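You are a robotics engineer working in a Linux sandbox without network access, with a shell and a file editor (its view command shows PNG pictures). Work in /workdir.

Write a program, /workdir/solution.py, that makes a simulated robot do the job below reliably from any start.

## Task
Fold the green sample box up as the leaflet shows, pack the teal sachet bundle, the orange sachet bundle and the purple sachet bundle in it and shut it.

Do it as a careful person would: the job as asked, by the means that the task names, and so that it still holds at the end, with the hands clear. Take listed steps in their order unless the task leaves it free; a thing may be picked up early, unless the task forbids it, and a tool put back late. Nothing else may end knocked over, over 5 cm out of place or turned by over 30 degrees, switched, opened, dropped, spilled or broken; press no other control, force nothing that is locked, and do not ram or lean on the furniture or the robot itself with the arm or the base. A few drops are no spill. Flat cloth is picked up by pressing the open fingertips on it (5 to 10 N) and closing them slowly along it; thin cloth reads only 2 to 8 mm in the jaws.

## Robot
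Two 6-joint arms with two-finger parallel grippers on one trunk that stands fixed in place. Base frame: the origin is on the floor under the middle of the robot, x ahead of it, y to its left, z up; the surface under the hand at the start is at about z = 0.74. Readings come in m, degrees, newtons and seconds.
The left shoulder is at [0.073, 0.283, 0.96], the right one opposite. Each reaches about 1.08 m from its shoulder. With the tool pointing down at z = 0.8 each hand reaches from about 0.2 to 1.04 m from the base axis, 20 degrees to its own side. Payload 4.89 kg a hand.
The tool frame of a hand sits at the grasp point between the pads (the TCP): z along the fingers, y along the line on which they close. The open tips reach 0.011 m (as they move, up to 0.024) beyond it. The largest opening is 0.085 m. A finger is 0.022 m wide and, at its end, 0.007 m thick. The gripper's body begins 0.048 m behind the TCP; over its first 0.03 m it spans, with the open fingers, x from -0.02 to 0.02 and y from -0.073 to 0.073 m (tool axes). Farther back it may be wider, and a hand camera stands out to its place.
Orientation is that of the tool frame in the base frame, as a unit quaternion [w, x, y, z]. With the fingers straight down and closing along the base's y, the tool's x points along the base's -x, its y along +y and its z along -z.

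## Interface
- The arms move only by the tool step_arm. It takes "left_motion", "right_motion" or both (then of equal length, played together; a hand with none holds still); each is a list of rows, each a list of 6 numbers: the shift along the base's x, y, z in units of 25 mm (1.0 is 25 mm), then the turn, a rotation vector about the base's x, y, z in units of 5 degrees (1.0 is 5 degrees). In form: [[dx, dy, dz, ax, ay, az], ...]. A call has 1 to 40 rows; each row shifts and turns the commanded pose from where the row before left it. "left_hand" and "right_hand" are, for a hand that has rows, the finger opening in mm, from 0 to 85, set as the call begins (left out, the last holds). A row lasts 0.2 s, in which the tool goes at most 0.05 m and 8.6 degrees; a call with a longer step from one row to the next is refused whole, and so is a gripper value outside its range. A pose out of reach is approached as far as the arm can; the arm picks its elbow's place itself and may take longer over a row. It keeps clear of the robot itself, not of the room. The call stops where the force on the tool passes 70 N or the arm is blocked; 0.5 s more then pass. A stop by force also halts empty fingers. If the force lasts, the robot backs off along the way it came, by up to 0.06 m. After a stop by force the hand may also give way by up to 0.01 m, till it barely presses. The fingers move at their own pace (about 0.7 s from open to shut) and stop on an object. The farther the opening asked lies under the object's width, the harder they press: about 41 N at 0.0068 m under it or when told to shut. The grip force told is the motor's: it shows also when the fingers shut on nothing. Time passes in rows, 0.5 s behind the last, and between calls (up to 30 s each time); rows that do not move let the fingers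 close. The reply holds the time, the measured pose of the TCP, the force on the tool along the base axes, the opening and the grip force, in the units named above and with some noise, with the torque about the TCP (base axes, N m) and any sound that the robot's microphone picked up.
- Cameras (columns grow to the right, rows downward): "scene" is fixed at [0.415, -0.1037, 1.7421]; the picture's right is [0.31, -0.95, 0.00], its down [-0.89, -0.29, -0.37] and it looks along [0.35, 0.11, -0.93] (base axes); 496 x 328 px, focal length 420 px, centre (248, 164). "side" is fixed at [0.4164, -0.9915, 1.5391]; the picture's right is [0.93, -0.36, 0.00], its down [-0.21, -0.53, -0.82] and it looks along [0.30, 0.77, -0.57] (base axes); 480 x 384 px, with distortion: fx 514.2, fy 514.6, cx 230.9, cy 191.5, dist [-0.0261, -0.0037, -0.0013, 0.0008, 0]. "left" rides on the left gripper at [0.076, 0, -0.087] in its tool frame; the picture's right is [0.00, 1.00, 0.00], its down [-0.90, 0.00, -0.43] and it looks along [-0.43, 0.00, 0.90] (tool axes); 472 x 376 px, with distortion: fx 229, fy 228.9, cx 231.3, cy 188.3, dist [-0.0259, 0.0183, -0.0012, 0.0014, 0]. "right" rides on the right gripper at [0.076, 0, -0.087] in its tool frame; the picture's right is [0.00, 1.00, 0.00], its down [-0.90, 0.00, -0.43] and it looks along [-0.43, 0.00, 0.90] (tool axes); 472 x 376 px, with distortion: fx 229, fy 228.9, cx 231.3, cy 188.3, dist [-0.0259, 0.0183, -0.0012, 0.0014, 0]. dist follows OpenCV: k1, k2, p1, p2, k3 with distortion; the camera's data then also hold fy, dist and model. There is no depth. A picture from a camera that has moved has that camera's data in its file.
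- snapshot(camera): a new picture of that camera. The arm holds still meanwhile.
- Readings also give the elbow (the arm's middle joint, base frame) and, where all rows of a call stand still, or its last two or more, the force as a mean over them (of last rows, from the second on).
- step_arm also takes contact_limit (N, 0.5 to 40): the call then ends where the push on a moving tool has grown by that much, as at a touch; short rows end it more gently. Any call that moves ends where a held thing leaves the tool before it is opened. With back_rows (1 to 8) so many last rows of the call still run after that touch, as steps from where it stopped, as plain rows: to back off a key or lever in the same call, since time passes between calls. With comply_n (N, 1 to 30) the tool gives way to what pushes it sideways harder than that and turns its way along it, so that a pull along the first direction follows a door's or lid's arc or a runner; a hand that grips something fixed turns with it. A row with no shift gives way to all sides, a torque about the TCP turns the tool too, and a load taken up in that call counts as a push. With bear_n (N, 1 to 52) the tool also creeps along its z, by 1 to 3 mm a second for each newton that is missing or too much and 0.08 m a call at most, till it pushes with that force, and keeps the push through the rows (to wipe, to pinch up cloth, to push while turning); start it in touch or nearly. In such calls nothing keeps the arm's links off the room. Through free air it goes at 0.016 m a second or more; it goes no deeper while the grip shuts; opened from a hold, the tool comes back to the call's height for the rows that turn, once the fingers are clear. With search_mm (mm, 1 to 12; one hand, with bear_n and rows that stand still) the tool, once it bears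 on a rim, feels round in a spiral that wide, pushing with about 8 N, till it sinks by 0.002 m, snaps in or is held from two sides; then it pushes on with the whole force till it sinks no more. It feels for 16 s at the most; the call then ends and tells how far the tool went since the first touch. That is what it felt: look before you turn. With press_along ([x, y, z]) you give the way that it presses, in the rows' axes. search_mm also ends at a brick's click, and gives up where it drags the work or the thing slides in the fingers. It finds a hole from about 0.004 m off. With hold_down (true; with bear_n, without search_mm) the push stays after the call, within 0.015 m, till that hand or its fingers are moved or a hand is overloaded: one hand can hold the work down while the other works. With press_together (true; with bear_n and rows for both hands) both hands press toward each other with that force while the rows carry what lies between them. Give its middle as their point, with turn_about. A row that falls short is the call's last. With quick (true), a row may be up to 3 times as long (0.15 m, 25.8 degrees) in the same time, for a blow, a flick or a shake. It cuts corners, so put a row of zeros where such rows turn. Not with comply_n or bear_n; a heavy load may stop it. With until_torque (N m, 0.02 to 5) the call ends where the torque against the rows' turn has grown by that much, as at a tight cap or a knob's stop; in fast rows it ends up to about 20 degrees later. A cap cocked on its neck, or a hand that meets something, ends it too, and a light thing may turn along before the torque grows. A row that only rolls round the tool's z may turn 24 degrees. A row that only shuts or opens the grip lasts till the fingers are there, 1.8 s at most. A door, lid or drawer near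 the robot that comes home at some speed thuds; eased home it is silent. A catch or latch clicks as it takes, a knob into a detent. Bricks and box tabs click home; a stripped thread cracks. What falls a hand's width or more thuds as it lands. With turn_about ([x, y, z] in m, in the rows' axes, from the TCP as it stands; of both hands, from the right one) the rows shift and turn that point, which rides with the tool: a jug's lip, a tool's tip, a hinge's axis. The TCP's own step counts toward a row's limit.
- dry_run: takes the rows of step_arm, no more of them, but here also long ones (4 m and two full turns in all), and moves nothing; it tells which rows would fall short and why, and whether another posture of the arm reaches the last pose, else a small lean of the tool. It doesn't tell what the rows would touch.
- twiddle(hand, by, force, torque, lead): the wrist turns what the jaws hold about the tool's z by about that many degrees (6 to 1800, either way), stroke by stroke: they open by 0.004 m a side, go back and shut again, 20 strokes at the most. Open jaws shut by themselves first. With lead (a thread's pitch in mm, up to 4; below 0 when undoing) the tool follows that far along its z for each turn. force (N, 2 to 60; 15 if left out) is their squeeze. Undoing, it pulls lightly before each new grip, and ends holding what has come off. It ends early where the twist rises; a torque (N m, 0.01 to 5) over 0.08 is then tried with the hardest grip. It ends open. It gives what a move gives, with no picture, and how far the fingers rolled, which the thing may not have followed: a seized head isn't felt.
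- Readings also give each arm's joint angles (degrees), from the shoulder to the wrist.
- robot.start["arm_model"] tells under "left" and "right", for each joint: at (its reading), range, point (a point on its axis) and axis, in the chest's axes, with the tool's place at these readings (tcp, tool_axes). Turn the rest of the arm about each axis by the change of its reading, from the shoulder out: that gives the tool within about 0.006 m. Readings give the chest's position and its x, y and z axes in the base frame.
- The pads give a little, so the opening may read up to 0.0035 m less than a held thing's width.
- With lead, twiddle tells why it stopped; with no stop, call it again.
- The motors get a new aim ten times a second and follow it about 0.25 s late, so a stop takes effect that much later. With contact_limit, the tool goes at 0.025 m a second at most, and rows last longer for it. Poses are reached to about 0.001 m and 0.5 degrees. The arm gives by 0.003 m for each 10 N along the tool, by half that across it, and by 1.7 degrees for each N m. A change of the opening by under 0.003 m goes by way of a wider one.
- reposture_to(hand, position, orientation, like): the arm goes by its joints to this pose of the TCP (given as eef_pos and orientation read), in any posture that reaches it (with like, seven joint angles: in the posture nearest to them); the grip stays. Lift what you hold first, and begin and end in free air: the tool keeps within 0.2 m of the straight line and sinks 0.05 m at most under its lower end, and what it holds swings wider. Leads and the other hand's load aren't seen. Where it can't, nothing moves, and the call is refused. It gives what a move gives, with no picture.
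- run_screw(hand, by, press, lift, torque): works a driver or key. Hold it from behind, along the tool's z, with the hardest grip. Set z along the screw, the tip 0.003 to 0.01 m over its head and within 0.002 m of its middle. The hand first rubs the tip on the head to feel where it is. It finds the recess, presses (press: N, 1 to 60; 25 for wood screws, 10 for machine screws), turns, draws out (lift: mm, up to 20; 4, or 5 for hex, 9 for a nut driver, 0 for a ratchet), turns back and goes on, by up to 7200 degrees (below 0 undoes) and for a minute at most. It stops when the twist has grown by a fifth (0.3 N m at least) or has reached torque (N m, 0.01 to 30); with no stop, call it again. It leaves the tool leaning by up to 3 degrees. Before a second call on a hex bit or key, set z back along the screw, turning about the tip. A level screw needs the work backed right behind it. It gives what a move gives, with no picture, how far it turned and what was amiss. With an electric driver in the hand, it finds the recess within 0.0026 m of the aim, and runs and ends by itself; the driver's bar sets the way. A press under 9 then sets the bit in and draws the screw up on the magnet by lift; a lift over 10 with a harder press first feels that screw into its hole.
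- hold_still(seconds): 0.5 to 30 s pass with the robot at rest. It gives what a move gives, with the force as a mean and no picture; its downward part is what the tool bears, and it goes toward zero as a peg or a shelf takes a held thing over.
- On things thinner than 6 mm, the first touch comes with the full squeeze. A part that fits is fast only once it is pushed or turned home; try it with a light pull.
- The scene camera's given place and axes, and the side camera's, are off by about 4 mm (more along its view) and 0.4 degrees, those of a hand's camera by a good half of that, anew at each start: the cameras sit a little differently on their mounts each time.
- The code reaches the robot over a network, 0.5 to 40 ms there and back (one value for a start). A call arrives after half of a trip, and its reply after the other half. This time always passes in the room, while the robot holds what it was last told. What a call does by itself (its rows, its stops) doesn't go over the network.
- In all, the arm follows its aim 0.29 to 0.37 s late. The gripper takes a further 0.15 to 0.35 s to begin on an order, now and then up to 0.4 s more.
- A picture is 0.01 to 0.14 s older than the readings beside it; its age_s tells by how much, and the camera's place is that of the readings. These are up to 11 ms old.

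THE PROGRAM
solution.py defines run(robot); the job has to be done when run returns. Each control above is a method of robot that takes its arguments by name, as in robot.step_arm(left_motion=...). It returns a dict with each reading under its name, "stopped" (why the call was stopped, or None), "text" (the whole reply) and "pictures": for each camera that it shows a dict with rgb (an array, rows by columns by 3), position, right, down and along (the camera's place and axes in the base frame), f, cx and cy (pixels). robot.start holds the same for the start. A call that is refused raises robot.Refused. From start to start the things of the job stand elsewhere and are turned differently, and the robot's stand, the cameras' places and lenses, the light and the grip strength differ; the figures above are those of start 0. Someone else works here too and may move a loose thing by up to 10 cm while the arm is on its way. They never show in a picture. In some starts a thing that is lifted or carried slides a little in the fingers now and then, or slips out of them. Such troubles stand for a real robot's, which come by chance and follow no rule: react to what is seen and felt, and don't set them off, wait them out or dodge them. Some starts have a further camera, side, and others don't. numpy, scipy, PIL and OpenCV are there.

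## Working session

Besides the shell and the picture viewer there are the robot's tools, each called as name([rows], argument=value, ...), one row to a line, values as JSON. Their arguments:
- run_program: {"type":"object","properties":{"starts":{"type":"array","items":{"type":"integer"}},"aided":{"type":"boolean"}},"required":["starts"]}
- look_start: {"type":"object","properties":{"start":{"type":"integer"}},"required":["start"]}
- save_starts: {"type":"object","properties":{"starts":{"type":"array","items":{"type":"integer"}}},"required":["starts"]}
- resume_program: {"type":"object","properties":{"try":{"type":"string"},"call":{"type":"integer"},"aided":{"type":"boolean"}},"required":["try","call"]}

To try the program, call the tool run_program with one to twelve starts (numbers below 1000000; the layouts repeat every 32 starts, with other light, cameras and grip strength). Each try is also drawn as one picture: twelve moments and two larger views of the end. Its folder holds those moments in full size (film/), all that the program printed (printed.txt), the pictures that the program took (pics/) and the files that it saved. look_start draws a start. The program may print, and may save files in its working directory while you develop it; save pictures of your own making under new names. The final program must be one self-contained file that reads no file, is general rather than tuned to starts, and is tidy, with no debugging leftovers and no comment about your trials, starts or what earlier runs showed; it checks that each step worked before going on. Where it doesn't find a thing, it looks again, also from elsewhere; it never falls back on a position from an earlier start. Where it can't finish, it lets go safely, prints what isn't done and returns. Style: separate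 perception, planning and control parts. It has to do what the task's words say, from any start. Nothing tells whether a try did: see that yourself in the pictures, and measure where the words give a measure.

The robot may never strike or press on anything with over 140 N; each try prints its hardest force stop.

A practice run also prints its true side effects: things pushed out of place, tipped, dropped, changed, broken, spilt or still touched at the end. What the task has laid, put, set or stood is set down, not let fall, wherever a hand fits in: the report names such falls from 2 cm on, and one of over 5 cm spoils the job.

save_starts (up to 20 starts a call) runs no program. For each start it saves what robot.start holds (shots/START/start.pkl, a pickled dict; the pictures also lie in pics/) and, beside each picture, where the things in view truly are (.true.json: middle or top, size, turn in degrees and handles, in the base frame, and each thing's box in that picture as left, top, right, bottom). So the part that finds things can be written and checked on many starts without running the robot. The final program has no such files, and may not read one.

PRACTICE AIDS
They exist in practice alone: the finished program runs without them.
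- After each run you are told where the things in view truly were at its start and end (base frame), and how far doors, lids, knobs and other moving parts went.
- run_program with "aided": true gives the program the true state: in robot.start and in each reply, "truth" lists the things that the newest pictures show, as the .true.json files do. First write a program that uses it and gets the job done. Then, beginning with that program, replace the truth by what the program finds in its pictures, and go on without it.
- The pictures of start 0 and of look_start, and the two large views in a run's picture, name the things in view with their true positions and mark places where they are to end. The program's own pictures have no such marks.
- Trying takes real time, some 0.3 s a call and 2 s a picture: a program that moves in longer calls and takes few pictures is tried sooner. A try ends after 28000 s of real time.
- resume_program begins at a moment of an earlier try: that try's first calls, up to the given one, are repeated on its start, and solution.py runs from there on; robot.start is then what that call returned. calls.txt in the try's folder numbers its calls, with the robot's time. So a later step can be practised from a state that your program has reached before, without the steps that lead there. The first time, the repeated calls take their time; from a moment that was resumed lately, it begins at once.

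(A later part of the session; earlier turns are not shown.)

```bash
cd /workdir; cat src/a_geometry.py src/c_control.py
```

```text
"""Fold the green sample box, pack the three sachet bundles in it and shut it.

Lengths are in millimetres and angles in degrees; only Hands and Picture see the robot's own units.
The box frame has its origin on the table under the middle of the box's floor, X along the long
side, Y toward the lid and Z up.
"""
import re
from contextlib import suppress
from dataclasses import dataclass, field
from itertools import product

import cv2
import numpy as np
from scipy.optimize import least_squares
from scipy.spatial import cKDTree
from scipy.spatial.transform import Rotation

# ======================================================================================
# Geometry
# ======================================================================================

X_AXIS, Y_AXIS, Z_AXIS = np.eye(3)
SIDE = {"left": -1, "right": 1}          # sign of X on that side of the box
OTHER = {"left": "right", "right": "left"}


def turn(axis, degrees):
    return cv2.Rodrigues(np.asarray(axis, float) * np.radians(degrees))[0]


def sin(degrees):
    return np.sin(np.radians(degrees))


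def cos(degrees):
    return np.cos(np.radians(degrees))


def wrap(degrees, period=360.0):
    return (degrees + period / 2) % period - period / 2


def steps(first, last, size):
    """Evenly spaced values from first to last, at most size apart."""
    return np.linspace(first, last, int(np.ceil(abs(last - first) / size)) + 1)


class Pose:
    """A rigid placement: position p and rotation matrix R."""

    def __init__(self, p=(0, 0, 0), R=np.eye(3)):
        self.p, self.R = np.array(p, float), np.array(R, float)

    def __matmul__(self, other):
        return Pose(self.p + self.R @ other.p, self.R @ other.R)

    def __call__(self, points):
        return np.asarray(points, float) @ self.R.T + self.p

    def inverse(self):
        return Pose(-self.R.T @ self.p, self.R.T)

    def shifted(self, x=0.0, y=0.0, z=0.0):
        return Pose(self.p + (x, y, z), self.R)

    def along(self, distance):
        """Moved along its own z: for a tool, the way that the fingers point."""
        return Pose(self.p + self.R[:, 2] * distance, self.R)

    @property
    def yaw(self):
        return np.degrees(np.arctan2(self.R[1, 0], self.R[0, 0]))


def lying(x, y, z, yaw):
    return Pose((x, y, z), turn(Z_AXIS, yaw))


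def raised(points, z):
    return np.c_[points, np.full(len(points), z)]


def about(point, axis, degrees):
    """The motion that turns things about a line."""
    R = turn(axis, degrees)
    return Pose(np.asarray(point, float) - R @ point, R)


# ======================================================================================
# The things of the job
# ======================================================================================

TABLE_Z = 740.0
CARD = 3.0                                # thickness; the creases lie at half of it
HALF_WIDTH, HALF_DEPTH, WALL = 108.3, 51.5, 55.0
EAR_X, WING_X, LID_LENGTH = 105.0, 97.0, 99.6
COLOURS = ("teal", "orange", "purple")
BUNDLE = np.array([69.0, 52.0, 22.0])
CAMERA_PLACE = np.array([76.0, 0.0, -87.0])   # of a hand camera, in the tool frame


@dataclass
class Panel:
    parent: str
    pivot: tuple                          # a point of its crease on the flat blank
    axis: tuple                           # folding up is positive about it
    outline: list                         # convex

    def rim(self, spacing):
        """Points along the outline on the flat blank, and the outward direction at each."""
        corners, points, outward = np.array(self.outline, float), [], []
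        for first, last in zip(corners, np.roll(corners, -1, axis=0)):
            length = np.linalg.norm(last - first)
            count = max(1, round(length / spacing))
            normal = (last - first)[::-1] * (1, -1) / length
            points += [first + (last - first) * (k + 0.5) / count for k in range(count)]
            outward += [normal * np.sign(normal @ (first - corners.mean(axis=0)))] * count
        return np.array(points), np.array(outward)


def rectangle(x0, x1, y0, y1):
    return [(x0, y0), (x1, y0), (x1, y1), (x0, y1)]


def blank_panels():
    """The panels of the blank, each after its parent."""
    top = HALF_DEPTH + WALL
    panels = {
        "floor": Panel("", (0, 0), (1, 0), rectangle(-HALF_WIDTH, HALF_WIDTH, -HALF_DEPTH, HALF_DEPTH)),
        "front": Panel("floor", (0, -HALF_DEPTH), (-1, 0), rectangle(-EAR_X, EAR_X, -top, -HALF_DEPTH)),
        "back": Panel("floor", (0, HALF_DEPTH), (1, 0), rectangle(-EAR_X, EAR_X, HALF_DEPTH, top)),
        "lid": Panel("back", (0, top), (1, 0), rectangle(-WING_X, WING_X, top, top + LID_LENGTH)),
        "flap": Panel("lid", (0, top + LID_LENGTH), (1, 0),
                      [(-93, 206.1), (93, 206.1), (93, 236), (87, 250), (73, 256), (-73, 256), (-87, 250), (-93, 236)]),
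    }
    for side, s in SIDE.items():
        def add(name, parent, x, outline):
            panels[f"{side} {name}"] = Panel(parent, (s * x, 0), (0, -s), [(s * u, v) for u, v in outline])

        for wall, t in (("front", -1), ("back", 1)):
            add(f"{wall} ear", wall, EAR_X, [(105, t * 55), (152.5, t * 55), (152.5, t * 89.3), (127, t * 104), (105, t * 104)])
        add("outer", "floor", HALF_WIDTH, rectangle(HALF_WIDTH, 163.4, -52.5, 52.5))
        add("top", f"{side} outer", 163.4, rectangle(163.4, 170, -48.5, 48.5))
        add("inner", f"{side} top", 170, [(170, -48.5), (224, -46), (224, 46), (170, 48.5)])
        add("wing", "lid", WING_X, [(97, 109), (112, 114), (125, 126), (135, 139), (144, 152), (144, 185), (97, 200)])
    return panels


PANELS = blank_panels()
CREASES = [name for name in PANELS if name != "floor"]


def side_creases(side):
    return [f"{side} {part}" for part in ("outer", "top", "inner")]


@dataclass
class Box:
    """Where the box is and how far each crease is folded."""
    pose: Pose
    angles: dict = field(default_factory=lambda: dict.fromkeys(CREASES, 0.0))

    def placements(self):
        """For each panel, the motion from its place on the flat blank to where it is now."""
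        placed = {"floor": self.pose}
        for name in CREASES:
            panel = PANELS[name]
            placed[name] = placed[panel.parent] @ about((*panel.pivot, CARD / 2), (*panel.axis, 0), self.angles[name])
        return placed

    def with_angles(self, angles):
        return Box(self.pose, {**self.angles, **angles})


class Unfinished(Exception):
    """The job cannot be carried on; the text tells why."""


class Mishap(Exception):
    """A step went otherwise than planned and has to be looked at."""
# ======================================================================================
# Control
# ======================================================================================

ROW_UNITS = np.array([25, 25, 25, 5, 5, 5])


def leg(first, last):
    """The shift and the rotation vector that lead from one pose to another."""
    return np.r_[last.p - first.p, Rotation.from_matrix(last.R @ first.R.T).as_rotvec(degrees=True)]


def pairwise(items):
    return zip(items, items[1:])


class Hands:
    """Leads the two tools along paths, which are lists of poses of the TCP in the base frame."""

    def __init__(self, robot):
        self.robot = robot
        self.reply = robot.start
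        self.aim = {hand: self.pose(hand) for hand in SIDE}
        self.clicks = 0
        self.fell_short = False

    def pose(self, hand):
        w, x, y, z = self.reply[f"{hand}_orientation"]
        return Pose(np.array(self.reply[f"{hand}_eef_pos"]) * 1000, Rotation.from_quat([x, y, z, w]).as_matrix())

    def opening(self, hand):
        return self.reply[f"{hand}_opening"] * 1000

    def holds(self, hand):
        return self.opening(hand) > 0.7 and self.reply[f"{hand}_grasp_force"] > 15

    def force(self, hand):
        return np.array(self.reply.get(f"{hand}_mean force", self.reply[f"{hand}_force"]))

    def _call(self, rows, grips, **options):
        arguments = {f"{hand}_motion": np.asarray(motion, float).tolist() for hand, motion in rows.items()}
        arguments.update({f"{hand}_hand": float(width) for hand, width in grips.items()})
        self.reply = self.robot.step_arm(**arguments, **options)
        self.clicks += "click" in str(self.reply.get("heard"))
        for hand in rows:
            if self.reply["stopped"] or np.linalg.norm(self.force(hand)) < 2.5:
                self.aim[hand] = self.pose(hand)
        stopped = self.reply["stopped"]
        if "out of reach" in self.reply["text"] or stopped and not re.search("as much as was asked|left the tool", stopped):
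            self.aim.update({hand: self.pose(hand) for hand in rows})
            self.fell_short = not stopped
            raise Mishap(stopped or "an arm fell short of its pose")
        return stopped

    def follow(self, paths, speed=40.0, swing=8.0, grips=None, carrying=False, **options):
        """Runs paths of equal length together, by at most speed mm and swing degrees a row.

        Returns why the robot stopped on the way, or None. The robot also stops when something
        leaves the fingers, which matters only while a hand is carrying.
        """
        marks = self._spread({hand: self.aim[hand] for hand in paths}, paths, speed, swing)
        self.spare = min(getattr(self, "spare", 999), *(spare_reach(hand, mark[hand]) for mark in marks for hand in paths))  # dev
        if any(spare_reach(hand, mark[hand]) < 0 for mark in marks for hand in paths):
            self.fell_short = True
            raise Mishap("a pose is out of reach")
        while marks:
            batch, marks = marks[:40], marks[40:]
            rows = {hand: [leg(a, b) / ROW_UNITS for a, b in pairwise([self.aim[hand]] + [mark[hand] for mark in batch])]
                    for hand in paths}
            self.aim.update(batch[-1])
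            stopped = self._call(rows, grips or {}, **options)
            if stopped and (carrying or "left the tool" not in stopped):
                return stopped
            if stopped:
                marks = batch[int(re.search(r"row (\d+)", stopped)[1]) - 1:] + marks
            if marks:
                marks = self._spread({hand: self.aim[hand] for hand in paths},
                                     {hand: [mark[hand] for mark in marks] for hand in paths}, speed, swing)
        return None

    @staticmethod
    def _spread(last, paths, speed, swing):
        """The poses of the hands at the end of each row."""
        marks = []
        for poses in zip(*paths.values()):
            legs = {hand: leg(last[hand], pose) for hand, pose in zip(paths, poses)}
            longest = max(max(np.linalg.norm(way[:3]) / speed, np.linalg.norm(way[3:]) / swing) for way in legs.values())
            for part in np.linspace(0, 1, max(1, int(np.ceil(longest - 0.02))) + 1)[1:]:
                marks.append({hand: Pose(last[hand].p + part * way[:3], turn(way[3:], part) @ last[hand].R)
                              for hand, way in legs.items()})
            last = marks[-1]
        return marks

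    def move(self, hand, *path, grip=None, **how):
        return self.follow({hand: list(path)}, grips=None if grip is None else {hand: grip}, **how)

    def travel(self, paths, **how):
        """Like follow, through free air: a wrist that has far to turn takes the way that its stops allow."""
        for hand, path in paths.items():
            first, last = self.aim[hand], path[0]
            if abs(wrist_roll(hand, first) - wrist_roll(hand, last)) > 135:
                self.move(hand, Pose((first.p + last.p) / 2, turn(Z_AXIS, -90) @ facing()), swing=8.5)
        return self.follow(paths, speed=48, swing=8.5, **how)

    def grip(self, hand, width, rows=4):
        self._call({hand: np.zeros((rows, 6))}, {hand: width})

    def touch_down(self, hand, pose, beyond=8.0, limit=3.0, **how):
        """Lowers the tool to a pose and a little beyond, till it meets something; returns how far over the pose it is."""
        self.move(hand, pose.shifted(z=-beyond), speed=3.0, contact_limit=limit, **how)
        return self.pose(hand).p[2] - pose.p[2]

    def press_to(self, hand, pose):
        """Presses the tool down to the height of a pose, making up for the way in which the arm gives."""
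        for _ in range(2):
            self.move(hand, self.aim[hand].shifted(z=np.clip(pose.p[2] - self.pose(hand).p[2], -6, 0)), speed=3)

    def hold_down(self, hand, force, grip=None, rows=8):
        """Keeps the tool pushing straight down till that hand is moved again."""
        self._call({hand: np.zeros((rows, 6))}, {} if grip is None else {hand: grip},
                   bear_n=force, hold_down=True, press_along=[0, 0, -1])
        self.aim[hand] = self.pose(hand)

    def wait(self, seconds):
        self.reply = self.robot.hold_still(seconds=seconds)
```

```bash
cd /workdir; cat src/f_folding.py
```

```text
# ======================================================================================
# Skills: the box
# ======================================================================================

CREASING = 4.0                            # seconds for which a crease is kept bent, so that it takes a set


def slide(bench, stroke):
    """Leads the flat blank through a stroke, caught between the shut fingers of both hands."""
    hands, first, last = bench.hands, stroke.places[:1], stroke.places[-1:]

    def caged(places, gap, z):
        """Beyond the table's edge, where the card may sag, a finger goes lower."""
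        paths = {hand: [place @ pocket.tool(gap, z) for place in places] for hand, pocket in stroke.pockets.items()}
        return {hand: [tool.shifted(z=-np.clip((bench.table.edge - 25 - tool.p[0]) / 6, 0, 6)) for tool in path]
                for hand, path in paths.items()}

    hands.travel(caged(first, 8, 50), grips=dict.fromkeys(SIDE, 0))
    bench.confirm()
    hands.follow(caged(first, 8, 7), speed=20)
    for hand in SIDE:
        if hands.touch_down(hand, caged(first, 8, 0)[hand][0], beyond=3, limit=2) > CARD / 2:
            raise Mishap("a finger came down on the card")
    hands.follow(caged(first, 1, -0.6), speed=4)
    bench.mark("caged")
    if hands.follow(caged(stroke.places, 1, -0.6), speed=5, contact_limit=25):
        raise Mishap("the blank does not slide freely")
    bench.box.pose = last[0]
    bench.mark("slid")
    hands.follow(caged(last, 7, 1), speed=8)
    hands.follow(caged(last, 7, 50))


def hold(bench, hand, point, R, opening=85, over=100, force=35):
    """Pins the box to the table with the fingertips."""
    pose = tips(*point, R, opening)
    bench.go(hand, pose.shifted(z=over), grip=opening)
    bench.confirm()
    bench.go(hand, pose.shifted(z=12), speed=20)
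    if bench.hands.touch_down(hand, bench.box.pose @ pose) > 9:
        raise Mishap("the fingers did not get down on the card")
    bench.hands.hold_down(hand, force)


def lift_off(bench, hand):
    bench.go(hand, bench.here(hand).shifted(z=90))


def pinch_front(bench, hand, x, **how):
    pose = front_pinch(hand, bench.box.angles["front"], x, **how)
    bench.go(hand, pose.along(-65), grip=35)
    bench.confirm()
    bench.go(hand, pose, speed=20)
    bench.hands.grip(hand, 0)
    bench.mark(f"pinched {bench.hands.opening(hand):.1f}")
    if not bench.hands.holds(hand):
        raise Mishap("the front wall is not between the fingers")


def let_go(bench, hand):
    bench.hands.grip(hand, 30, 2)
    bench.go(hand, bench.here(hand).along(-70))


def shift_box(bench, goal):
    """Draws the box to a place by its front wall."""
    hand = "left" if bench.box.pose.p[1] > 0 else "right"
    pinch_front(bench, hand, 0, height=32)
    bench.hands.move(hand, goal @ bench.here(hand), speed=10, swing=4)
    bench.box.pose = goal
    let_go(bench, hand)


def fold_front(bench):
    """Pushes the front wall up from beneath, where it juts out over the table's edge."""
    arc = [panel_push("front", (50, -97), {"front": angle}, facing(0, 8, np.interp(angle, [20, 100], [-48, -28])))
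           for angle in steps(-15, 142, 5)]
    bench.go("right", arc[0].shifted(y=-35, z=80), grip=0)
    hold(bench, "left", (-35, 8, CARD), facing(), over=80)
    bench.go("right", arc[0].shifted(y=-35), arc[0], speed=15)
    bench.go("right", *arc)
    bench.hands.wait(CREASING)
    bench.mark("front bent")
    bench.go("right", *arc[:15:-1], arc[16].shifted(y=-25, z=70))
    lift_off(bench, "left")


def lift_back(bench):
    """Lifts the blank by its front wall to get a finger under the lid, which then raises lid and back wall."""
    R = facing(0, 59)
    bench.go("right", tips(150, 224, 120, R), grip=0)
    pinch_front(bench, "left", -20)
    bench.go("left", front_pinch("left", 70, -20).shifted(z=25), front_pinch("left", 50, -20).shifted(z=80), speed=10, swing=4)
    bench.mark("lifted")
    bench.go("right", tips(150, 224, 25, R), tips(64, 224, 25, R), speed=20)
    bench.go("left", front_pinch("left", 62, -20).shifted(z=1), speed=10, swing=4)
    bench.mark("set down")
    let_go(bench, "left")
    hold(bench, "left", (-20, -10, CARD), facing(0, 0, -18))
    bench.mark("held")
    bench.go("right", *behind_lid("right", 17, 108))
    bench.hands.wait(CREASING)
    bench.mark("back up")
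    bench.go("right", *behind_lid("right", 108, 40))
    bench.go("right", bench.here("right").shifted(x=150))
    lift_off(bench, "left")


def fold_back(bench):
    """Bends the back wall so far over that it stays upright, with the holding hand out of the lid's way on the side wall."""
    arc = behind_lid("right", min(bench.box.angles["back"], 80) - 10, 135)
    inward = [on_back(137, reach) for reach in (170, 110, 50)]
    down = [on_back(angle, 50) for angle in steps(140, 160, 4)]
    bench.go("right", arc[0].shifted(x=150, z=40), grip=0)
    hold(bench, "left", (-185, 0, CARD), facing(-90, -20), opening=60)
    bench.go("right", arc[0].shifted(x=150), *arc, *inward, speed=25)
    bench.go("right", *down)
    bench.mark("b inward")
    bench.hands.press_to("right", bench.box.pose @ down[-1])
    bench.hands.wait(CREASING)
    bench.mark(f"b bent {(bench.box.pose.inverse() @ bench.hands.pose('right')).p - down[-1].p}")
    bench.go("right", *down[::-2], *inward[::-1], *behind_lid("right", 135, 82), speed=25)
    bench.go("right", bench.here("right").shifted(x=130), bench.here("right").shifted(x=150, y=-80, z=60))
    lift_off(bench, "left")


def fold_ears(bench, hand):
    s = SIDE[hand]
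    R = facing(0, 52 * s, -12)
    bench.go(hand, tips(230 * s, -40, 140, R), grip=0)
    hold(bench, OTHER[hand], (-18 * s, -5, CARD), facing(0, 0, -20))
    for wall, t in (("front", -1), ("back", 1)):
        ear, leaning = f"{hand} {wall} ear", bench.box.angles[wall]
        arc = [panel_push(ear, (143 * s, 70 * t), {wall: np.interp(angle, [0, 60, 135], [leaning, 89, min(leaning, 91) - 4]), ear: angle}, R)
               for angle in steps(min(bench.box.angles[ear], 0) - 20, 146, 8)]
        bench.go(hand, arc[0].shifted(x=55 * s, z=50), arc[0].shifted(x=40 * s), arc[0], speed=25)
        bench.go(hand, *arc)
        bench.hands.wait(CREASING)
        bench.mark(ear)
        bench.go(hand, *arc[:-12:-1], arc[-12].shifted(x=50 * s, z=40))
    nudge = behind_lid(hand, 78, 106)
    beside = nudge[0].shifted(x=140 * s)
    bench.go(hand, tips(230 * s, -20, 140, R), beside, *nudge, speed=30)
    bench.mark("nudged")
    bench.go(hand, *nudge[::-1], beside, beside.shifted(y=-80, z=30), speed=30)
    lift_off(bench, OTHER[hand])


def raise_side(bench, hand):
    """Stands a side wall up, lifting the box to get a finger under it if need be. The front wall stays held upright."""
    s, holder, outer = SIDE[hand], OTHER[hand], bench.box.angles[f"{hand} outer"]
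    R, x = facing(-90 * s, 50 * s), -35 * s
    bench.hands.travel({hand: [bench.box.pose @ tips(262 * s, -10, 60, R)]}, grips={hand: 0})
    pinch_front(bench, holder, x)
    bench.go(hand, tips(262 * s, -10, 12, R), speed=20)
    if outer < 25:
        bench.go(holder, front_pinch(holder, min(bench.box.angles["front"], 86) - 10, x).shifted(z=64), speed=10, swing=4)
        bench.go(hand, tips(205 * s, -10, 12, R), speed=20)
        bench.mark("under")
    bench.go(holder, front_pinch(holder, 89, x).shifted(z=-2), speed=10, swing=4)
    bench.go(hand, *[side_push(hand, 202 if outer < 25 else 155, angle) for angle in steps(14, 80, 6)], speed=20)
    bench.mark("raised")


def roll_side(bench, hand):
    """Bends the top of a raised side wall over the ears and leads its end down inside, between the open fingers."""
    s = SIDE[hand]
    over = [side_push(hand, 178, 91, angle) for angle in steps(0, 96, 8)]
    bench.go(hand, *over, speed=6)
    bench.hands.wait(CREASING - 1)
    bench.mark("top bent")
    bench.go(hand, *over[::-2], tips(155 * s, -10, 55, over[0].R), tips(205 * s, -10, 70, over[0].R), speed=15)
    bench.go(hand, straddle(s, 190, 45, 48, 46), grip=46)
    bench.go(hand, straddle(s, 147, 54, 48, 46), straddle(s, 128, 53, 48, 46), straddle(s, 110, 45, 48, 46), speed=7)
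    bench.go(hand, *[straddle(s, 110, np.interp(lean, [14, 48], [36, 45]), lean, 46) for lean in steps(48, 14, 4)])
    bench.mark("straddle")
    bench.go(hand, straddle(s, 110, 30, 7, 35), grip=35)


def lock_side(bench, hand):
    """Squeezes a double wall together and presses it down till its tab clicks into the floor."""
    s, clicks = SIDE[hand], bench.hands.clicks
    for _ in range(TRIES):
        bench.go(hand, straddle(s, 110.5, 25, 0, 26), straddle(s, 110.5, 16, 0, 26), grip=26, speed=6)
        bench.go(hand, straddle(s, 110, 16, 0, 9.6), grip=0, speed=2.5)
        bench.mark(f"squeezed {bench.hands.opening(hand):.1f}")
        if bench.hands.opening(hand) < 11.5:
            break
    bench.hands.grip(hand, 26, 2)
    bench.go(hand, tips(105 * s, 0, 75, facing(), 26))
    bench.mark("opened")
    bench.go(hand, tips(104 * s, 0, 68, facing()), grip=0)
    if bench.hands.touch_down(hand, bench.box.pose @ tips(104 * s, 0, 60, facing())) > -6:
        bench.hands.hold_down(hand, 14)
        if bench.hands.clicks == clicks:
            bench.hands.hold_down(hand, 30)
    bench.mark("seated")
    bench.go(hand, tips(104 * s, 0, 110, facing()))


def fold_side(bench, hand):
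    raise_side(bench, hand)
    roll_side(bench, hand)
    lock_side(bench, hand)
    let_go(bench, OTHER[hand])


def fold_wing(bench, hand):
    s, holder, wing = SIDE[hand], OTHER[hand], f"{hand} wing"
    R = facing(90 * s, 35 * s, -8)
    arc = [panel_push(wing, (136 * s, 164), {"back": np.interp(angle, [0, 60, 135], [88, 88, 83]),
                                             "lid": np.interp(angle, [0, 30, 90, 135], [0, 7, 0, -6]), wing: angle}, R)
           for angle in steps(-25, 145, 8)]
    bench.go(hand, arc[0].shifted(x=70 * s, y=-40, z=60), grip=0)
    pinch_front(bench, holder, -45 * s, height=34, lean=20)
    bench.go(hand, arc[0].shifted(x=50 * s), arc[0], speed=25)
    bench.go(hand, *arc)
    bench.hands.wait(CREASING)
    bench.mark(wing)
    bench.go(hand, *arc[:10:-1], arc[10].shifted(x=45 * s, z=30), arc[10].shifted(x=60 * s, y=-50, z=110))
    let_go(bench, holder)


def fold_flap(bench):
    """Bends the tuck flap only so far that it keeps the spring with which it will hold the lid shut."""
    start = flap_pinch("right", *(bench.box.angles[name] for name in ("back", "lid", "flap")))
    bench.go("right", start.along(-70).shifted(z=50), grip=45)
    pinch_front(bench, "left", -45, height=34, lean=20)
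    bench.go("right", start.along(-60), start, speed=15)
    bench.hands.grip("right", 0)
    bench.mark(f"flap pinched {bench.hands.opening('right'):.1f}")
    if not bench.hands.holds("right"):
        raise Mishap("the flap is not between the fingers")
    arc = [flap_pinch("right", 84, np.interp(angle, [0, 60], [0, -8]), angle) for angle in steps(0, 108, 6)]
    bench.go("right", *arc)
    bench.hands.wait(CREASING - 1)
    bench.mark("flap bent")
    bench.go("right", *arc[:9:-1])
    bench.hands.grip("right", 20, 2)
    bench.go("right", bench.here("right").along(-70))
    let_go(bench, "left")


def shut_lid(bench):
    """Tips the lid forward, draws the flap in behind the front wall with one finger and presses the lid home with the other."""
    opening, angles = 50, bench.box.angles
    tipping = [lid_push(tilt) for tilt in steps(min(angles["lid"] + angles["back"] - 90, 45) - 14, 55, 5)]
    tucking = [astride_lid(*stage, opening) for stage in ((54, 24), (53, 34), (53, 45), (56, 53), (62, 55), (68, 54))]
    pressing = [astride_lid(*stage, opening) for stage in ((76, 49), (84, 44), (92, 42))]
    bench.go("right", tipping[0].shifted(y=-20, z=75), grip=0)
    hold(bench, "left", (-114, -22, WALL + CARD), facing(-90, -14), opening=0, over=70, force=22)
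    bench.go("right", tipping[0].shifted(z=60), *tipping, speed=12)
    bench.mark("tipped")
    bench.hands.grip("right", opening, 3)
    bench.mark("parted")
    bench.go("right", *tucking[:1], speed=5)
    bench.mark("astride")
    bench.go("right", *tucking[1:4], speed=5)
    bench.mark("hooked")
    bench.go("right", *tucking[4:], speed=3)
    bench.mark("flap in")
    bench.go("right", *pressing, speed=3)
    bench.hands.wait(CREASING - 1)
    bench.mark("down")
    bench.go("right", bench.here("right").shifted(z=35), speed=6)
    lift_off(bench, "left")
    bench.mark("lifted")
```

```bash
cd /workdir; cat src/d_planning.py src/e_bench.py
```

```text
# ======================================================================================
# Planning: tool poses in the box frame
# ======================================================================================

def arm_plane(hand, pose):
    """From the shoulder to the wrist, and the heading of the arm, when its tool has this pose in the base frame."""
    s = SIDE[hand]
    wrist = pose.p - 242 * pose.R[:, 2] - (60, -420 * s, 960)
    return wrist, np.degrees(np.arctan2(wrist[1], wrist[0]) - s * np.arcsin(134 / np.hypot(*wrist[:2])))


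def spare_reach(hand, pose):
    """How much further the arm could stretch."""
    wrist, heading = arm_plane(hand, pose)
    across = np.array([-sin(heading), cos(heading), 0])
    offset = np.cross(pose.R[:, 2], across)
    return 815 - np.linalg.norm(wrist - 134 * SIDE[hand] * across - 100 * offset / np.linalg.norm(offset))


def wrist_roll(hand, pose):
    """About the angle of the arm's last joint, for a tool that points down."""
    return wrap(arm_plane(hand, pose)[1] - pose.yaw + 180)


def tip_length(opening):
    """How far the fingertips reach beyond the TCP."""
    return np.interp(opening, [0, 20, 40, 60, 85], [24, 24, 22.4, 19, 10.9])


def facing(spin=0.0, lean_x=0.0, lean_y=0.0):
    """A tool that points down and leans toward X and Y. Unspun, it closes along X with its camera toward -Y."""
    up = np.array([np.tan(np.radians(lean_x)), np.tan(np.radians(lean_y)), 1.0])
    lean = Rotation.align_vectors([up], [Z_AXIS])[0].as_matrix()
    return lean @ turn(Z_AXIS, spin) @ np.array([[0, -1, 0], [-1, 0, 0], [0, 0, -1]])


def tips(x, y, z, R, opening=0.0):
    """The tool pose that has the middle between the fingertips at a point."""
    return Pose((x, y, z), R).along(-tip_length(opening))


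def pushing(point, normal, R, opening=0.0):
    """The tool pose at which a fingertip touches a surface at a point; normal looks at the finger."""
    toward = -R.T @ normal
    corner = np.array([11 * np.tanh(4 * toward[0]), (opening / 2 + 5) * np.tanh(8 * toward[1]), tip_length(opening) - 4])
    return Pose(np.asarray(point) - R @ corner + 4 * np.linalg.norm(toward[1:]) * np.asarray(normal), R)


def panel_push(name, point, angles, R, opening=0.0):
    """The tool pose that pushes on the outside of a panel, at a point of the flat blank, with creases at these angles."""
    box = Box(Pose())
    box.angles.update(angles)
    placed = box.placements()[name]
    return pushing(placed((*point, 0)), -placed.R[:, 2], R, opening)


def behind_lid(hand, first, last):
    """Tool poses with which a finger behind the lid turns it and the back wall from one angle to another."""
    s = SIDE[hand]
    return [tips(*about((0, HALF_DEPTH, CARD / 2), X_AXIS, angle)((64 * s, 224, -27)), facing(0, 59 * s)) for angle in steps(first, last, 5)]


def on_back(angle, reach):
    """The tool pose that bears on the overturned back wall or lid, at a distance from the wall's crease."""
    return panel_push("back", (20, HALF_DEPTH + reach), {"back": angle}, facing(0, np.interp(reach, [55, 175], [8, 45]), 8))


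def flap_pinch(hand, back, lid, flap):
    """The tool pose that has the tuck flap between its pads, coming from beyond its corner."""
    s = SIDE[hand]
    box = Box(Pose())
    box.angles.update(back=back, lid=lid, flap=flap)
    ahead, across = np.array([-s * sin(30), -cos(30), 0]), np.array([s * cos(30), -sin(30), 0])
    return box.placements()["flap"] @ tips(48 * s, 226, CARD / 2, np.c_[across, np.cross(ahead, across), ahead])


def lid_push(tilt):
    """The shut fingers behind the lid, near its end, when it leans forward by tilt from the upright."""
    return panel_push("lid", (30, PANELS["flap"].pivot[1] - np.interp(tilt, [0, 50], [22, 15])), {"back": 90, "lid": tilt}, facing(90, 0, -5))


def astride_lid(tilt, behind, opening):
    """The open tool with its rear fingertip on the lid, so far behind the flap's crease; the other is then on the flap."""
    placed = Box(Pose()).with_angles({"back": 90, "lid": tilt}).placements()["lid"]
    return tips(*placed((30, PANELS["flap"].pivot[1] - behind, 0)), facing(90), opening).shifted(y=-opening / 2)


def front_pinch(hand, angle, x, height=24.0, lean=0.0):
    """The tool pose that has the front wall between its pads."""
    upright = tips(x, -HALF_DEPTH, height, facing(90 * SIDE[hand], lean * SIDE[hand]))
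    return about((0, -HALF_DEPTH, CARD / 2), X_AXIS, 90 - angle) @ upright


def side_push(hand, reach, outer, top=0.0):
    """The tool pose that pushes on a side wall, at a distance from the middle of the flat blank."""
    s, creases = SIDE[hand], side_creases(hand)
    R = facing(-90 * s, s * np.interp(top, [30, 90], [50, 35]), -8)
    return panel_push(creases[2], (reach * s, -5), dict(zip(creases, (outer, top, top / 5))), R)


def straddle(s, x, z, lean, opening):
    """The open tool over a side wall, with the inner edge of its outer fingertip at (x, z)."""
    return tips(s * (x - opening / 2 * cos(lean)), 0, z + opening / 2 * sin(lean), facing(0, s * lean), opening)


VIEWS = {                                 # the right camera's place, and its tool's spin and leans
    "overview": ((170, -260, 340), (0, 22, -28)),
    "oblique": ((250, -160, 340), (50, 24, -14)),
    "lookout": ((235, -35, 340), (90, 14, 0)),
    "wide": ((400, -230, 380), (-15, 0, -22)),
}


def viewpoint(hand, view):
    """The tool pose for one of the views; those of the left hand are mirror images."""
    s = SIDE[hand]
    (x, y, z), (spin, lean_x, lean_y) = VIEWS[view]
    R = facing(s * spin, s * lean_x, lean_y)
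    return Pose((s * x, y, z) - R @ CAMERA_PLACE, R)


# ======================================================================================
# Planning: sliding the blank and moving the bundles, in the base frame
# ======================================================================================

BUNDLE_ROOM = 60.0                        # from a bundle's middle to whatever moves past it
HOVER = 70.0                              # of a hand over its grasp, when it looks


def folding_edge(table):
    """The place of the blank at which its front wall juts out over the table's edge."""
    return lying(table.edge + 67, -35, TABLE_Z, -90)


def work_place(table):
    """The place of the box at which both hands reach all round it."""
    return lying(min(table.edge + 78, 738), -35, TABLE_Z, -90)


def is_near(pose, goal, x, y, yaw):
    return bool(np.all(np.abs(leg(pose, goal)[[0, 1, 5]]) < (x, y, yaw)))


@dataclass
class Pocket:
    """An inner corner of the blank's outline into which the shut fingers fit."""
    point: tuple
    outward: tuple
    spin: float

    def tool(self, gap=0.0, z=0.0):
        return tips(*(np.array(self.point) + gap * np.array(self.outward)), z, facing(self.spin))


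def cages(sense):
    """Pairs of pockets in which two fingers have the blank caught and can turn it this way (+1 or -1)."""
    def by_ear(s, t):
        return Pocket((159.5 * s, 63.5 * t), (s, t), 0)

    def by_wing(s):
        return Pocket((127.5 * s, 111), (1.3 * s, 0.45), 90)

    s = -sense
    return [(by_ear(s, 1), by_ear(-s, -1)), (by_wing(s), by_ear(-s, -1)), (by_wing(s), by_wing(-s)),
            (Pocket((-104.5 * s, 211), (-s, 1), 0), by_ear(s, -1))]


BLANK_MIDDLE = np.array([0.0, 45.0, 0.0])
BLANK_RIM = raised(np.vstack([panel.rim(12.0)[0] for panel in PANELS.values()]), 0)
HAND_ROOM = raised([(s * x, y) for s in (-1, 1) for x, y in ((285, -10), (285, 45), (230, 70), (170, 90))]
                   + [(x, 224) for x in (150, 200, 250)], 0)


def blank_route(start, goal, turning_point, swing):
    """Places of the blank: to a turning point, round by swing and on to the goal; straight if there is no such point."""
    first, last = np.r_[start(BLANK_MIDDLE)[:2], start.yaw], np.r_[goal(BLANK_MIDDLE)[:2], start.yaw + swing]
    corners = [first, last] if turning_point is None else [first, np.r_[turning_point, first[2]], np.r_[turning_point, last[2]], last]
    route = [start]
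    for a, b in pairwise(corners):
        for part in steps(0, 1, 12 / max(np.linalg.norm((b - a) * (1, 1, 4)), 1))[1:]:
            x, y, yaw = a + part * (b - a)
            route.append(lying(x, y, TABLE_Z, yaw) @ Pose(-BLANK_MIDDLE))
    return route


@dataclass
class Stroke:
    """A part of a route through which the blank is led with the fingers in one pair of pockets."""
    places: list
    pockets: dict                         # by hand
    overhang: float                       # how far a finger gets beyond the table's edge


def longest_stroke(route, sense, table, margin):
    strokes = []
    for cage in cages(sense):
        pockets = dict(zip(SIDE, sorted(cage, key=lambda pocket: -route[0]((*pocket.point, 0))[1])))
        ahead = route[min(len(route) - 1, 12)]
        for hand, pocket in pockets.items():
            pocket.spin = min(pocket.spin, pocket.spin - 180, key=lambda spin: abs(wrist_roll(hand, ahead @ Pose(R=facing(spin)))))
        stroke, fingers = Stroke([], pockets, 0.0), {hand: pocket.tool() for hand, pocket in pockets.items()}
        for place in route:
            tools = {hand: place @ finger for hand, finger in fingers.items()}
            overhang = table.edge - min(tool.p[0] for tool in tools.values())
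            if overhang > 115 - margin or tools["left"].p[1] - tools["right"].p[1] < 160 + 2 * margin or any(
                    spare_reach(hand, tool.shifted(z=40)) < 10 + margin or abs(wrist_roll(hand, tool)) > 163 - margin / 2
                    for hand, tool in tools.items()):
                break
            stroke.places.append(place)
            stroke.overhang = max(stroke.overhang, overhang)
        strokes.append(stroke)
    return max(strokes, key=lambda stroke: len(stroke.places) - stroke.overhang / 30)


def swept(route):
    """A tree of the points that the blank passes on a route and that the hands need at its end."""
    return cKDTree(np.vstack([place(BLANK_RIM) for place in route] + [route[-1](HAND_ROOM)]))


def in_the_way(bundles, points):
    return [colour for colour, pose in bundles.items() if points.query(pose.p)[0] < BUNDLE_ROOM]


def plan_slide(start, table, bundles):
    """The best route of the blank to the table's edge, and its first stroke."""
    goal = folding_edge(table)
    swing = wrap(goal.yaw - start.yaw)
    swings = [swing, swing - 360 * np.sign(swing)] if abs(swing) > 130 else [swing]
    points = [None, start(BLANK_MIDDLE)[:2]] + list(product(table.edge + np.arange(70, 171, 25), (-130, -60, 0, 60, 130)))
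    room = min(14, table.clearance(start(BLANK_RIM)).min() - 1)
    support = min(table.edge + 60, start(BLANK_MIDDLE)[0] - 1)
    options = []
    for swing, point in product(swings, points):
        route = blank_route(start, goal, point, swing)
        if all(table.clearance(place(BLANK_RIM)).min() >= room and place(BLANK_MIDDLE)[0] >= support for place in route):
            options.append((len(route) + 30 * len(in_the_way(bundles, swept(route))), route, 1 if swing > 0 else -1))
    best = np.inf, None, None
    for cost, route, sense in sorted(options, key=lambda option: option[0]):
        strokes, rest = [], route
        while len(rest) > 1 and len(strokes) < 4 and cost < best[0]:
            strokes.append(longest_stroke(rest, sense, table, margin=12 if strokes else 0))
            cost += 30 + strokes[-1].overhang / 2
            rest = rest[max(len(strokes[-1].places) - 1, 0):]
        if len(rest) == 1 and cost < best[0]:
            best = cost, route, strokes[0]
    if best[1] is None:
        raise Unfinished("the blank cannot be slid to the table's edge")
    return best[1:]


@dataclass
class Grasp:
    hand: str
    seat: Pose                            # under the bundle's middle, turned so that the jaws close along its X
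    tool: Pose                            # in the frame of the seat
    width: float
    opening: float


def hand_balls(opening):
    """Rows of middle and radius of balls that cover a hand, in its tool frame."""
    jaws = [(0, s * y, z, r) for s in (-1, 1) for y, z, r in ((opening / 2 + 3, 10, 7), (opening / 2 + 9, -20, 10), (50, -62, 22))]
    return np.array(jaws + [(0, 0, -90, 45), (0, 0, -160, 50), (84, 0, -87, 24), (-38, 0, -110, 18)])


def standing_card(box):
    """A tree of points on those parts of the box that stand up from the table."""
    points = []
    for name, placed in box.placements().items():
        rim = raised(PANELS[name].rim(8.0)[0], CARD / 2)
        points += [placed(rim + part * (rim.mean(axis=0) - rim)) for part in (0, 0.25, 0.5, 0.75)]
    points = np.vstack(points)
    return cKDTree(points[points[:, 2] > TABLE_Z + 10])


def plan_grasp(bundle, others, box, for_packing):
    """The best way to take a bundle with the fingertips at half its height, or None."""
    card, grasps = standing_card(box), []
    spins, leans = ((90, 270), (14, 24)) if for_packing else ((0, 90, 180, 270), (8, 20, 32, 42, 45))
    for hand, spin, lean, play in product(SIDE, spins, leans, (20, 10)):
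        width, short = BUNDLE[1 if spin % 180 else 0], 12 * (lean > 42)
        grasp = Grasp(hand, bundle @ lying(0, 0, 0, spin), tips(0, -short, 9 + 11 * sin(lean), facing(0, 0, -lean), width),
                      width, min(width + play, 85))
        tool, balls = grasp.seat @ grasp.tool, hand_balls(grasp.opening)
        fingers = tool([(x, s * (grasp.opening / 2 + thick), 20) for x in (-11, 0, 11) for s in (-1, 1) for thick in (0, 9)])
        gaps = [np.max(np.abs(other.inverse()(fingers)[:, :2]) - BUNDLE[:2] / 2, axis=1).min() for other in others]
        gap = min(*gaps, *(card.query(tool(balls[:, :3]))[0] - balls[:, 3]), 8)
        spare, roll = spare_reach(hand, tool.shifted(z=HOVER)), abs(wrist_roll(hand, tool))
        if gap > 0 and spare > 12 and roll < 150:
            grasps.append((3 * gap + 0.4 * min(spare, 50) + play - lean / 2 - roll / 8 - 3 * width - SIDE[hand] * bundle.p[1] / 20, grasp))
    return max(grasps, key=lambda grasp: grasp[0])[1] if grasps else None


def plan_parking(grasp, others, box, table, keep_off):
    """The nearest seat, clear of a tree of points, from which a bundle can later be taken for packing."""
    spots = MAP_POINTS[::5, ::5].reshape(-1, 3)
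    spots = spots[(spots[:, 0] > table.edge + 60) & (table.clearance(spots) > 60) & (keep_off.query(spots)[0] > BUNDLE_ROOM + 16)]
    lengthwise = lying(0, 0, 0, 90 * (grasp.width == BUNDLE[1]))
    for spot in sorted(spots, key=lambda spot: np.linalg.norm(spot - grasp.seat.p)):
        seat = Pose(spot, grasp.seat.R)
        if (all(np.linalg.norm(spot - other.p) > 115 for other in others)
                and spare_reach(grasp.hand, (seat @ grasp.tool).shifted(z=HOVER)) > 20
                and abs(wrist_roll(grasp.hand, seat @ grasp.tool)) < 160
                and plan_grasp(seat.shifted(x=20) @ lengthwise, others, box, for_packing=True)):
            return seat
    raise Unfinished("there is no free place for a bundle")


def way_round(stand, point, z):
    """Places by which a bundle or a hand gets from beside the box to a point without meeting the lid."""
    x, y, _ = stand.inverse()(point)
    beside = np.sign(x) * np.clip(abs(x), 200 if y < 0 else 270, 270)
    return [stand((beside, -15, z))] + ([stand((beside, y, z))] if y > 20 and abs(x) < 270 else [])
# ======================================================================================
# The bench: what is known of the things on it, and moves in the box frame
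# ======================================================================================

TRIES = 3


class Bench:
    def __init__(self, robot):
        self.hands, self.eyes = Hands(robot), Eyes(robot)
        self.box, self.table = None, None
        self.bundles = {}                 # poses by colour
        self.locked = set()               # creases that cannot move any more
        self.confirmed = False

    def stand(self):
        """A frame at the box that is square to the robot, however the box is turned."""
        x, y, _ = self.box.pose((0, 25, 0)) if self.box else (760, 0, 0)
        return lying(np.clip(x, 640, 780), np.clip(y, -60, 60), TABLE_Z, -90)

    def withdraw(self, view="lookout"):
        self.hands.travel({hand: [self.stand() @ viewpoint(hand, view)] for hand in SIDE}, grips=dict.fromkeys(SIDE, 85))

    def pictures_from(self, view):
        self.withdraw(view)
        return self.eyes.shoot(*CAMERAS)

    def survey(self):
        """Finds the blank, the bundles and the table, and calibrates the cameras on the blank."""
        for _ in range(TRIES):
            pictures = self.pictures_from("wide")
            self.box = find_blank(pictures)
            for view in ("overview", "oblique", "lookout"):
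                pictures += self.pictures_from(view)
            blank = find_blank(pictures[-6:])
            if blank and is_near((self.box or blank).pose, blank.pose, 14, 14, 4):
                break
        else:
            raise Unfinished("the flat box is not to be seen lying still")
        self.box = self.eyes.calibrate(pictures, blank)
        for colour in COLOURS:
            self.find_bundle(colour, pictures)
        self.table = Table(pictures, self.box, self.bundles)
        self.mark("survey")

    def look(self, expected=()):
        """Withdraws the hands and finds the box, some of whose creases should by now be at the expected angles."""
        supposed = self.box.with_angles(dict(expected))
        bent = [name for name in CREASES if (abs(supposed.angles[name]) > 10 or name in expected) and name not in self.locked]
        for view in ("lookout", "overview", "wide"):
            box = find_box(self.pictures_from(view), supposed, bent, doubtful=expected)
            if box:
                self.box, self.confirmed = box, False
                self.mark("look")
                return
        raise Unfinished("the box is not to be seen")

    def confirm(self):
        """Before the box is first touched after a look, makes sure that it is still there."""
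        if not self.confirmed and has_moved(self.eyes.shoot("scene")[0], self.box, self.table):
            raise Mishap("the box is no longer where it was")
        self.confirmed = True

    def floor_under(self, point):
        x, y, _ = np.abs(self.box.pose.inverse()(point))
        return CARD if x < HALF_WIDTH and y < HALF_DEPTH else 0.0

    def find_bundle(self, colour, pictures=()):
        """Finds a bundle in these pictures or else in new ones, from one view after another."""
        for view in (None, "overview", "wide", "lookout", "oblique"):
            pictures = self.pictures_from(view) if view else pictures
            spot = spot_bundle(pictures, colour) if pictures else None
            if spot is not None:
                fits = [fit_bundle(picture, colour, spot, self.floor_under(spot)) for picture in pictures]
                self.bundles[colour] = max(fits, key=lambda fit: fit[1])[0]
                return
        raise Unfinished(f"the {colour} bundle is not to be seen")

    def inspect_bundles(self, hand, near):
        """Measures, with a hand's camera, the bundles that should be near a point; returns the colours of those seen."""
        picture, seen = self.eyes.shoot(hand)[0], []
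        for colour, known in self.bundles.items():
            if np.linalg.norm((known.p - near)[:2]) < 120:
                pose, quality = fit_bundle(picture, colour, known.p, self.floor_under(known.p))
                self.mark(f"inspect {colour} {quality:.2f}", colour, pose)
                if quality > 0.68:
                    self.bundles[colour] = pose
                    seen.append(colour)
        return seen

    def others(self, colour):
        return [pose for name, pose in self.bundles.items() if name != colour]

    def go(self, hand, *path, **how):
        return self.hands.move(hand, *(self.box.pose @ pose for pose in path), **how)

    def here(self, hand):
        return self.box.pose.inverse() @ self.hands.aim[hand]

    def back_off(self):
        """Sets down whatever is held and draws both hands straight back."""
        for hand in SIDE:
            if self.hands.holds(hand):
                self.hands.touch_down(hand, self.hands.pose(hand), beyond=100)
                self.hands.grip(hand, min(max(self.hands.opening(hand) + 8, 30), 85))
        for hand in SIDE:
            tool = self.hands.pose(hand)
            if tool.p[2] < TABLE_Z + 220:
                clear = tool.along(-70)
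                self.hands.move(hand, clear, clear.shifted(x=-20, z=max(TABLE_Z + 170 - clear.p[2], 0)), speed=20)
```

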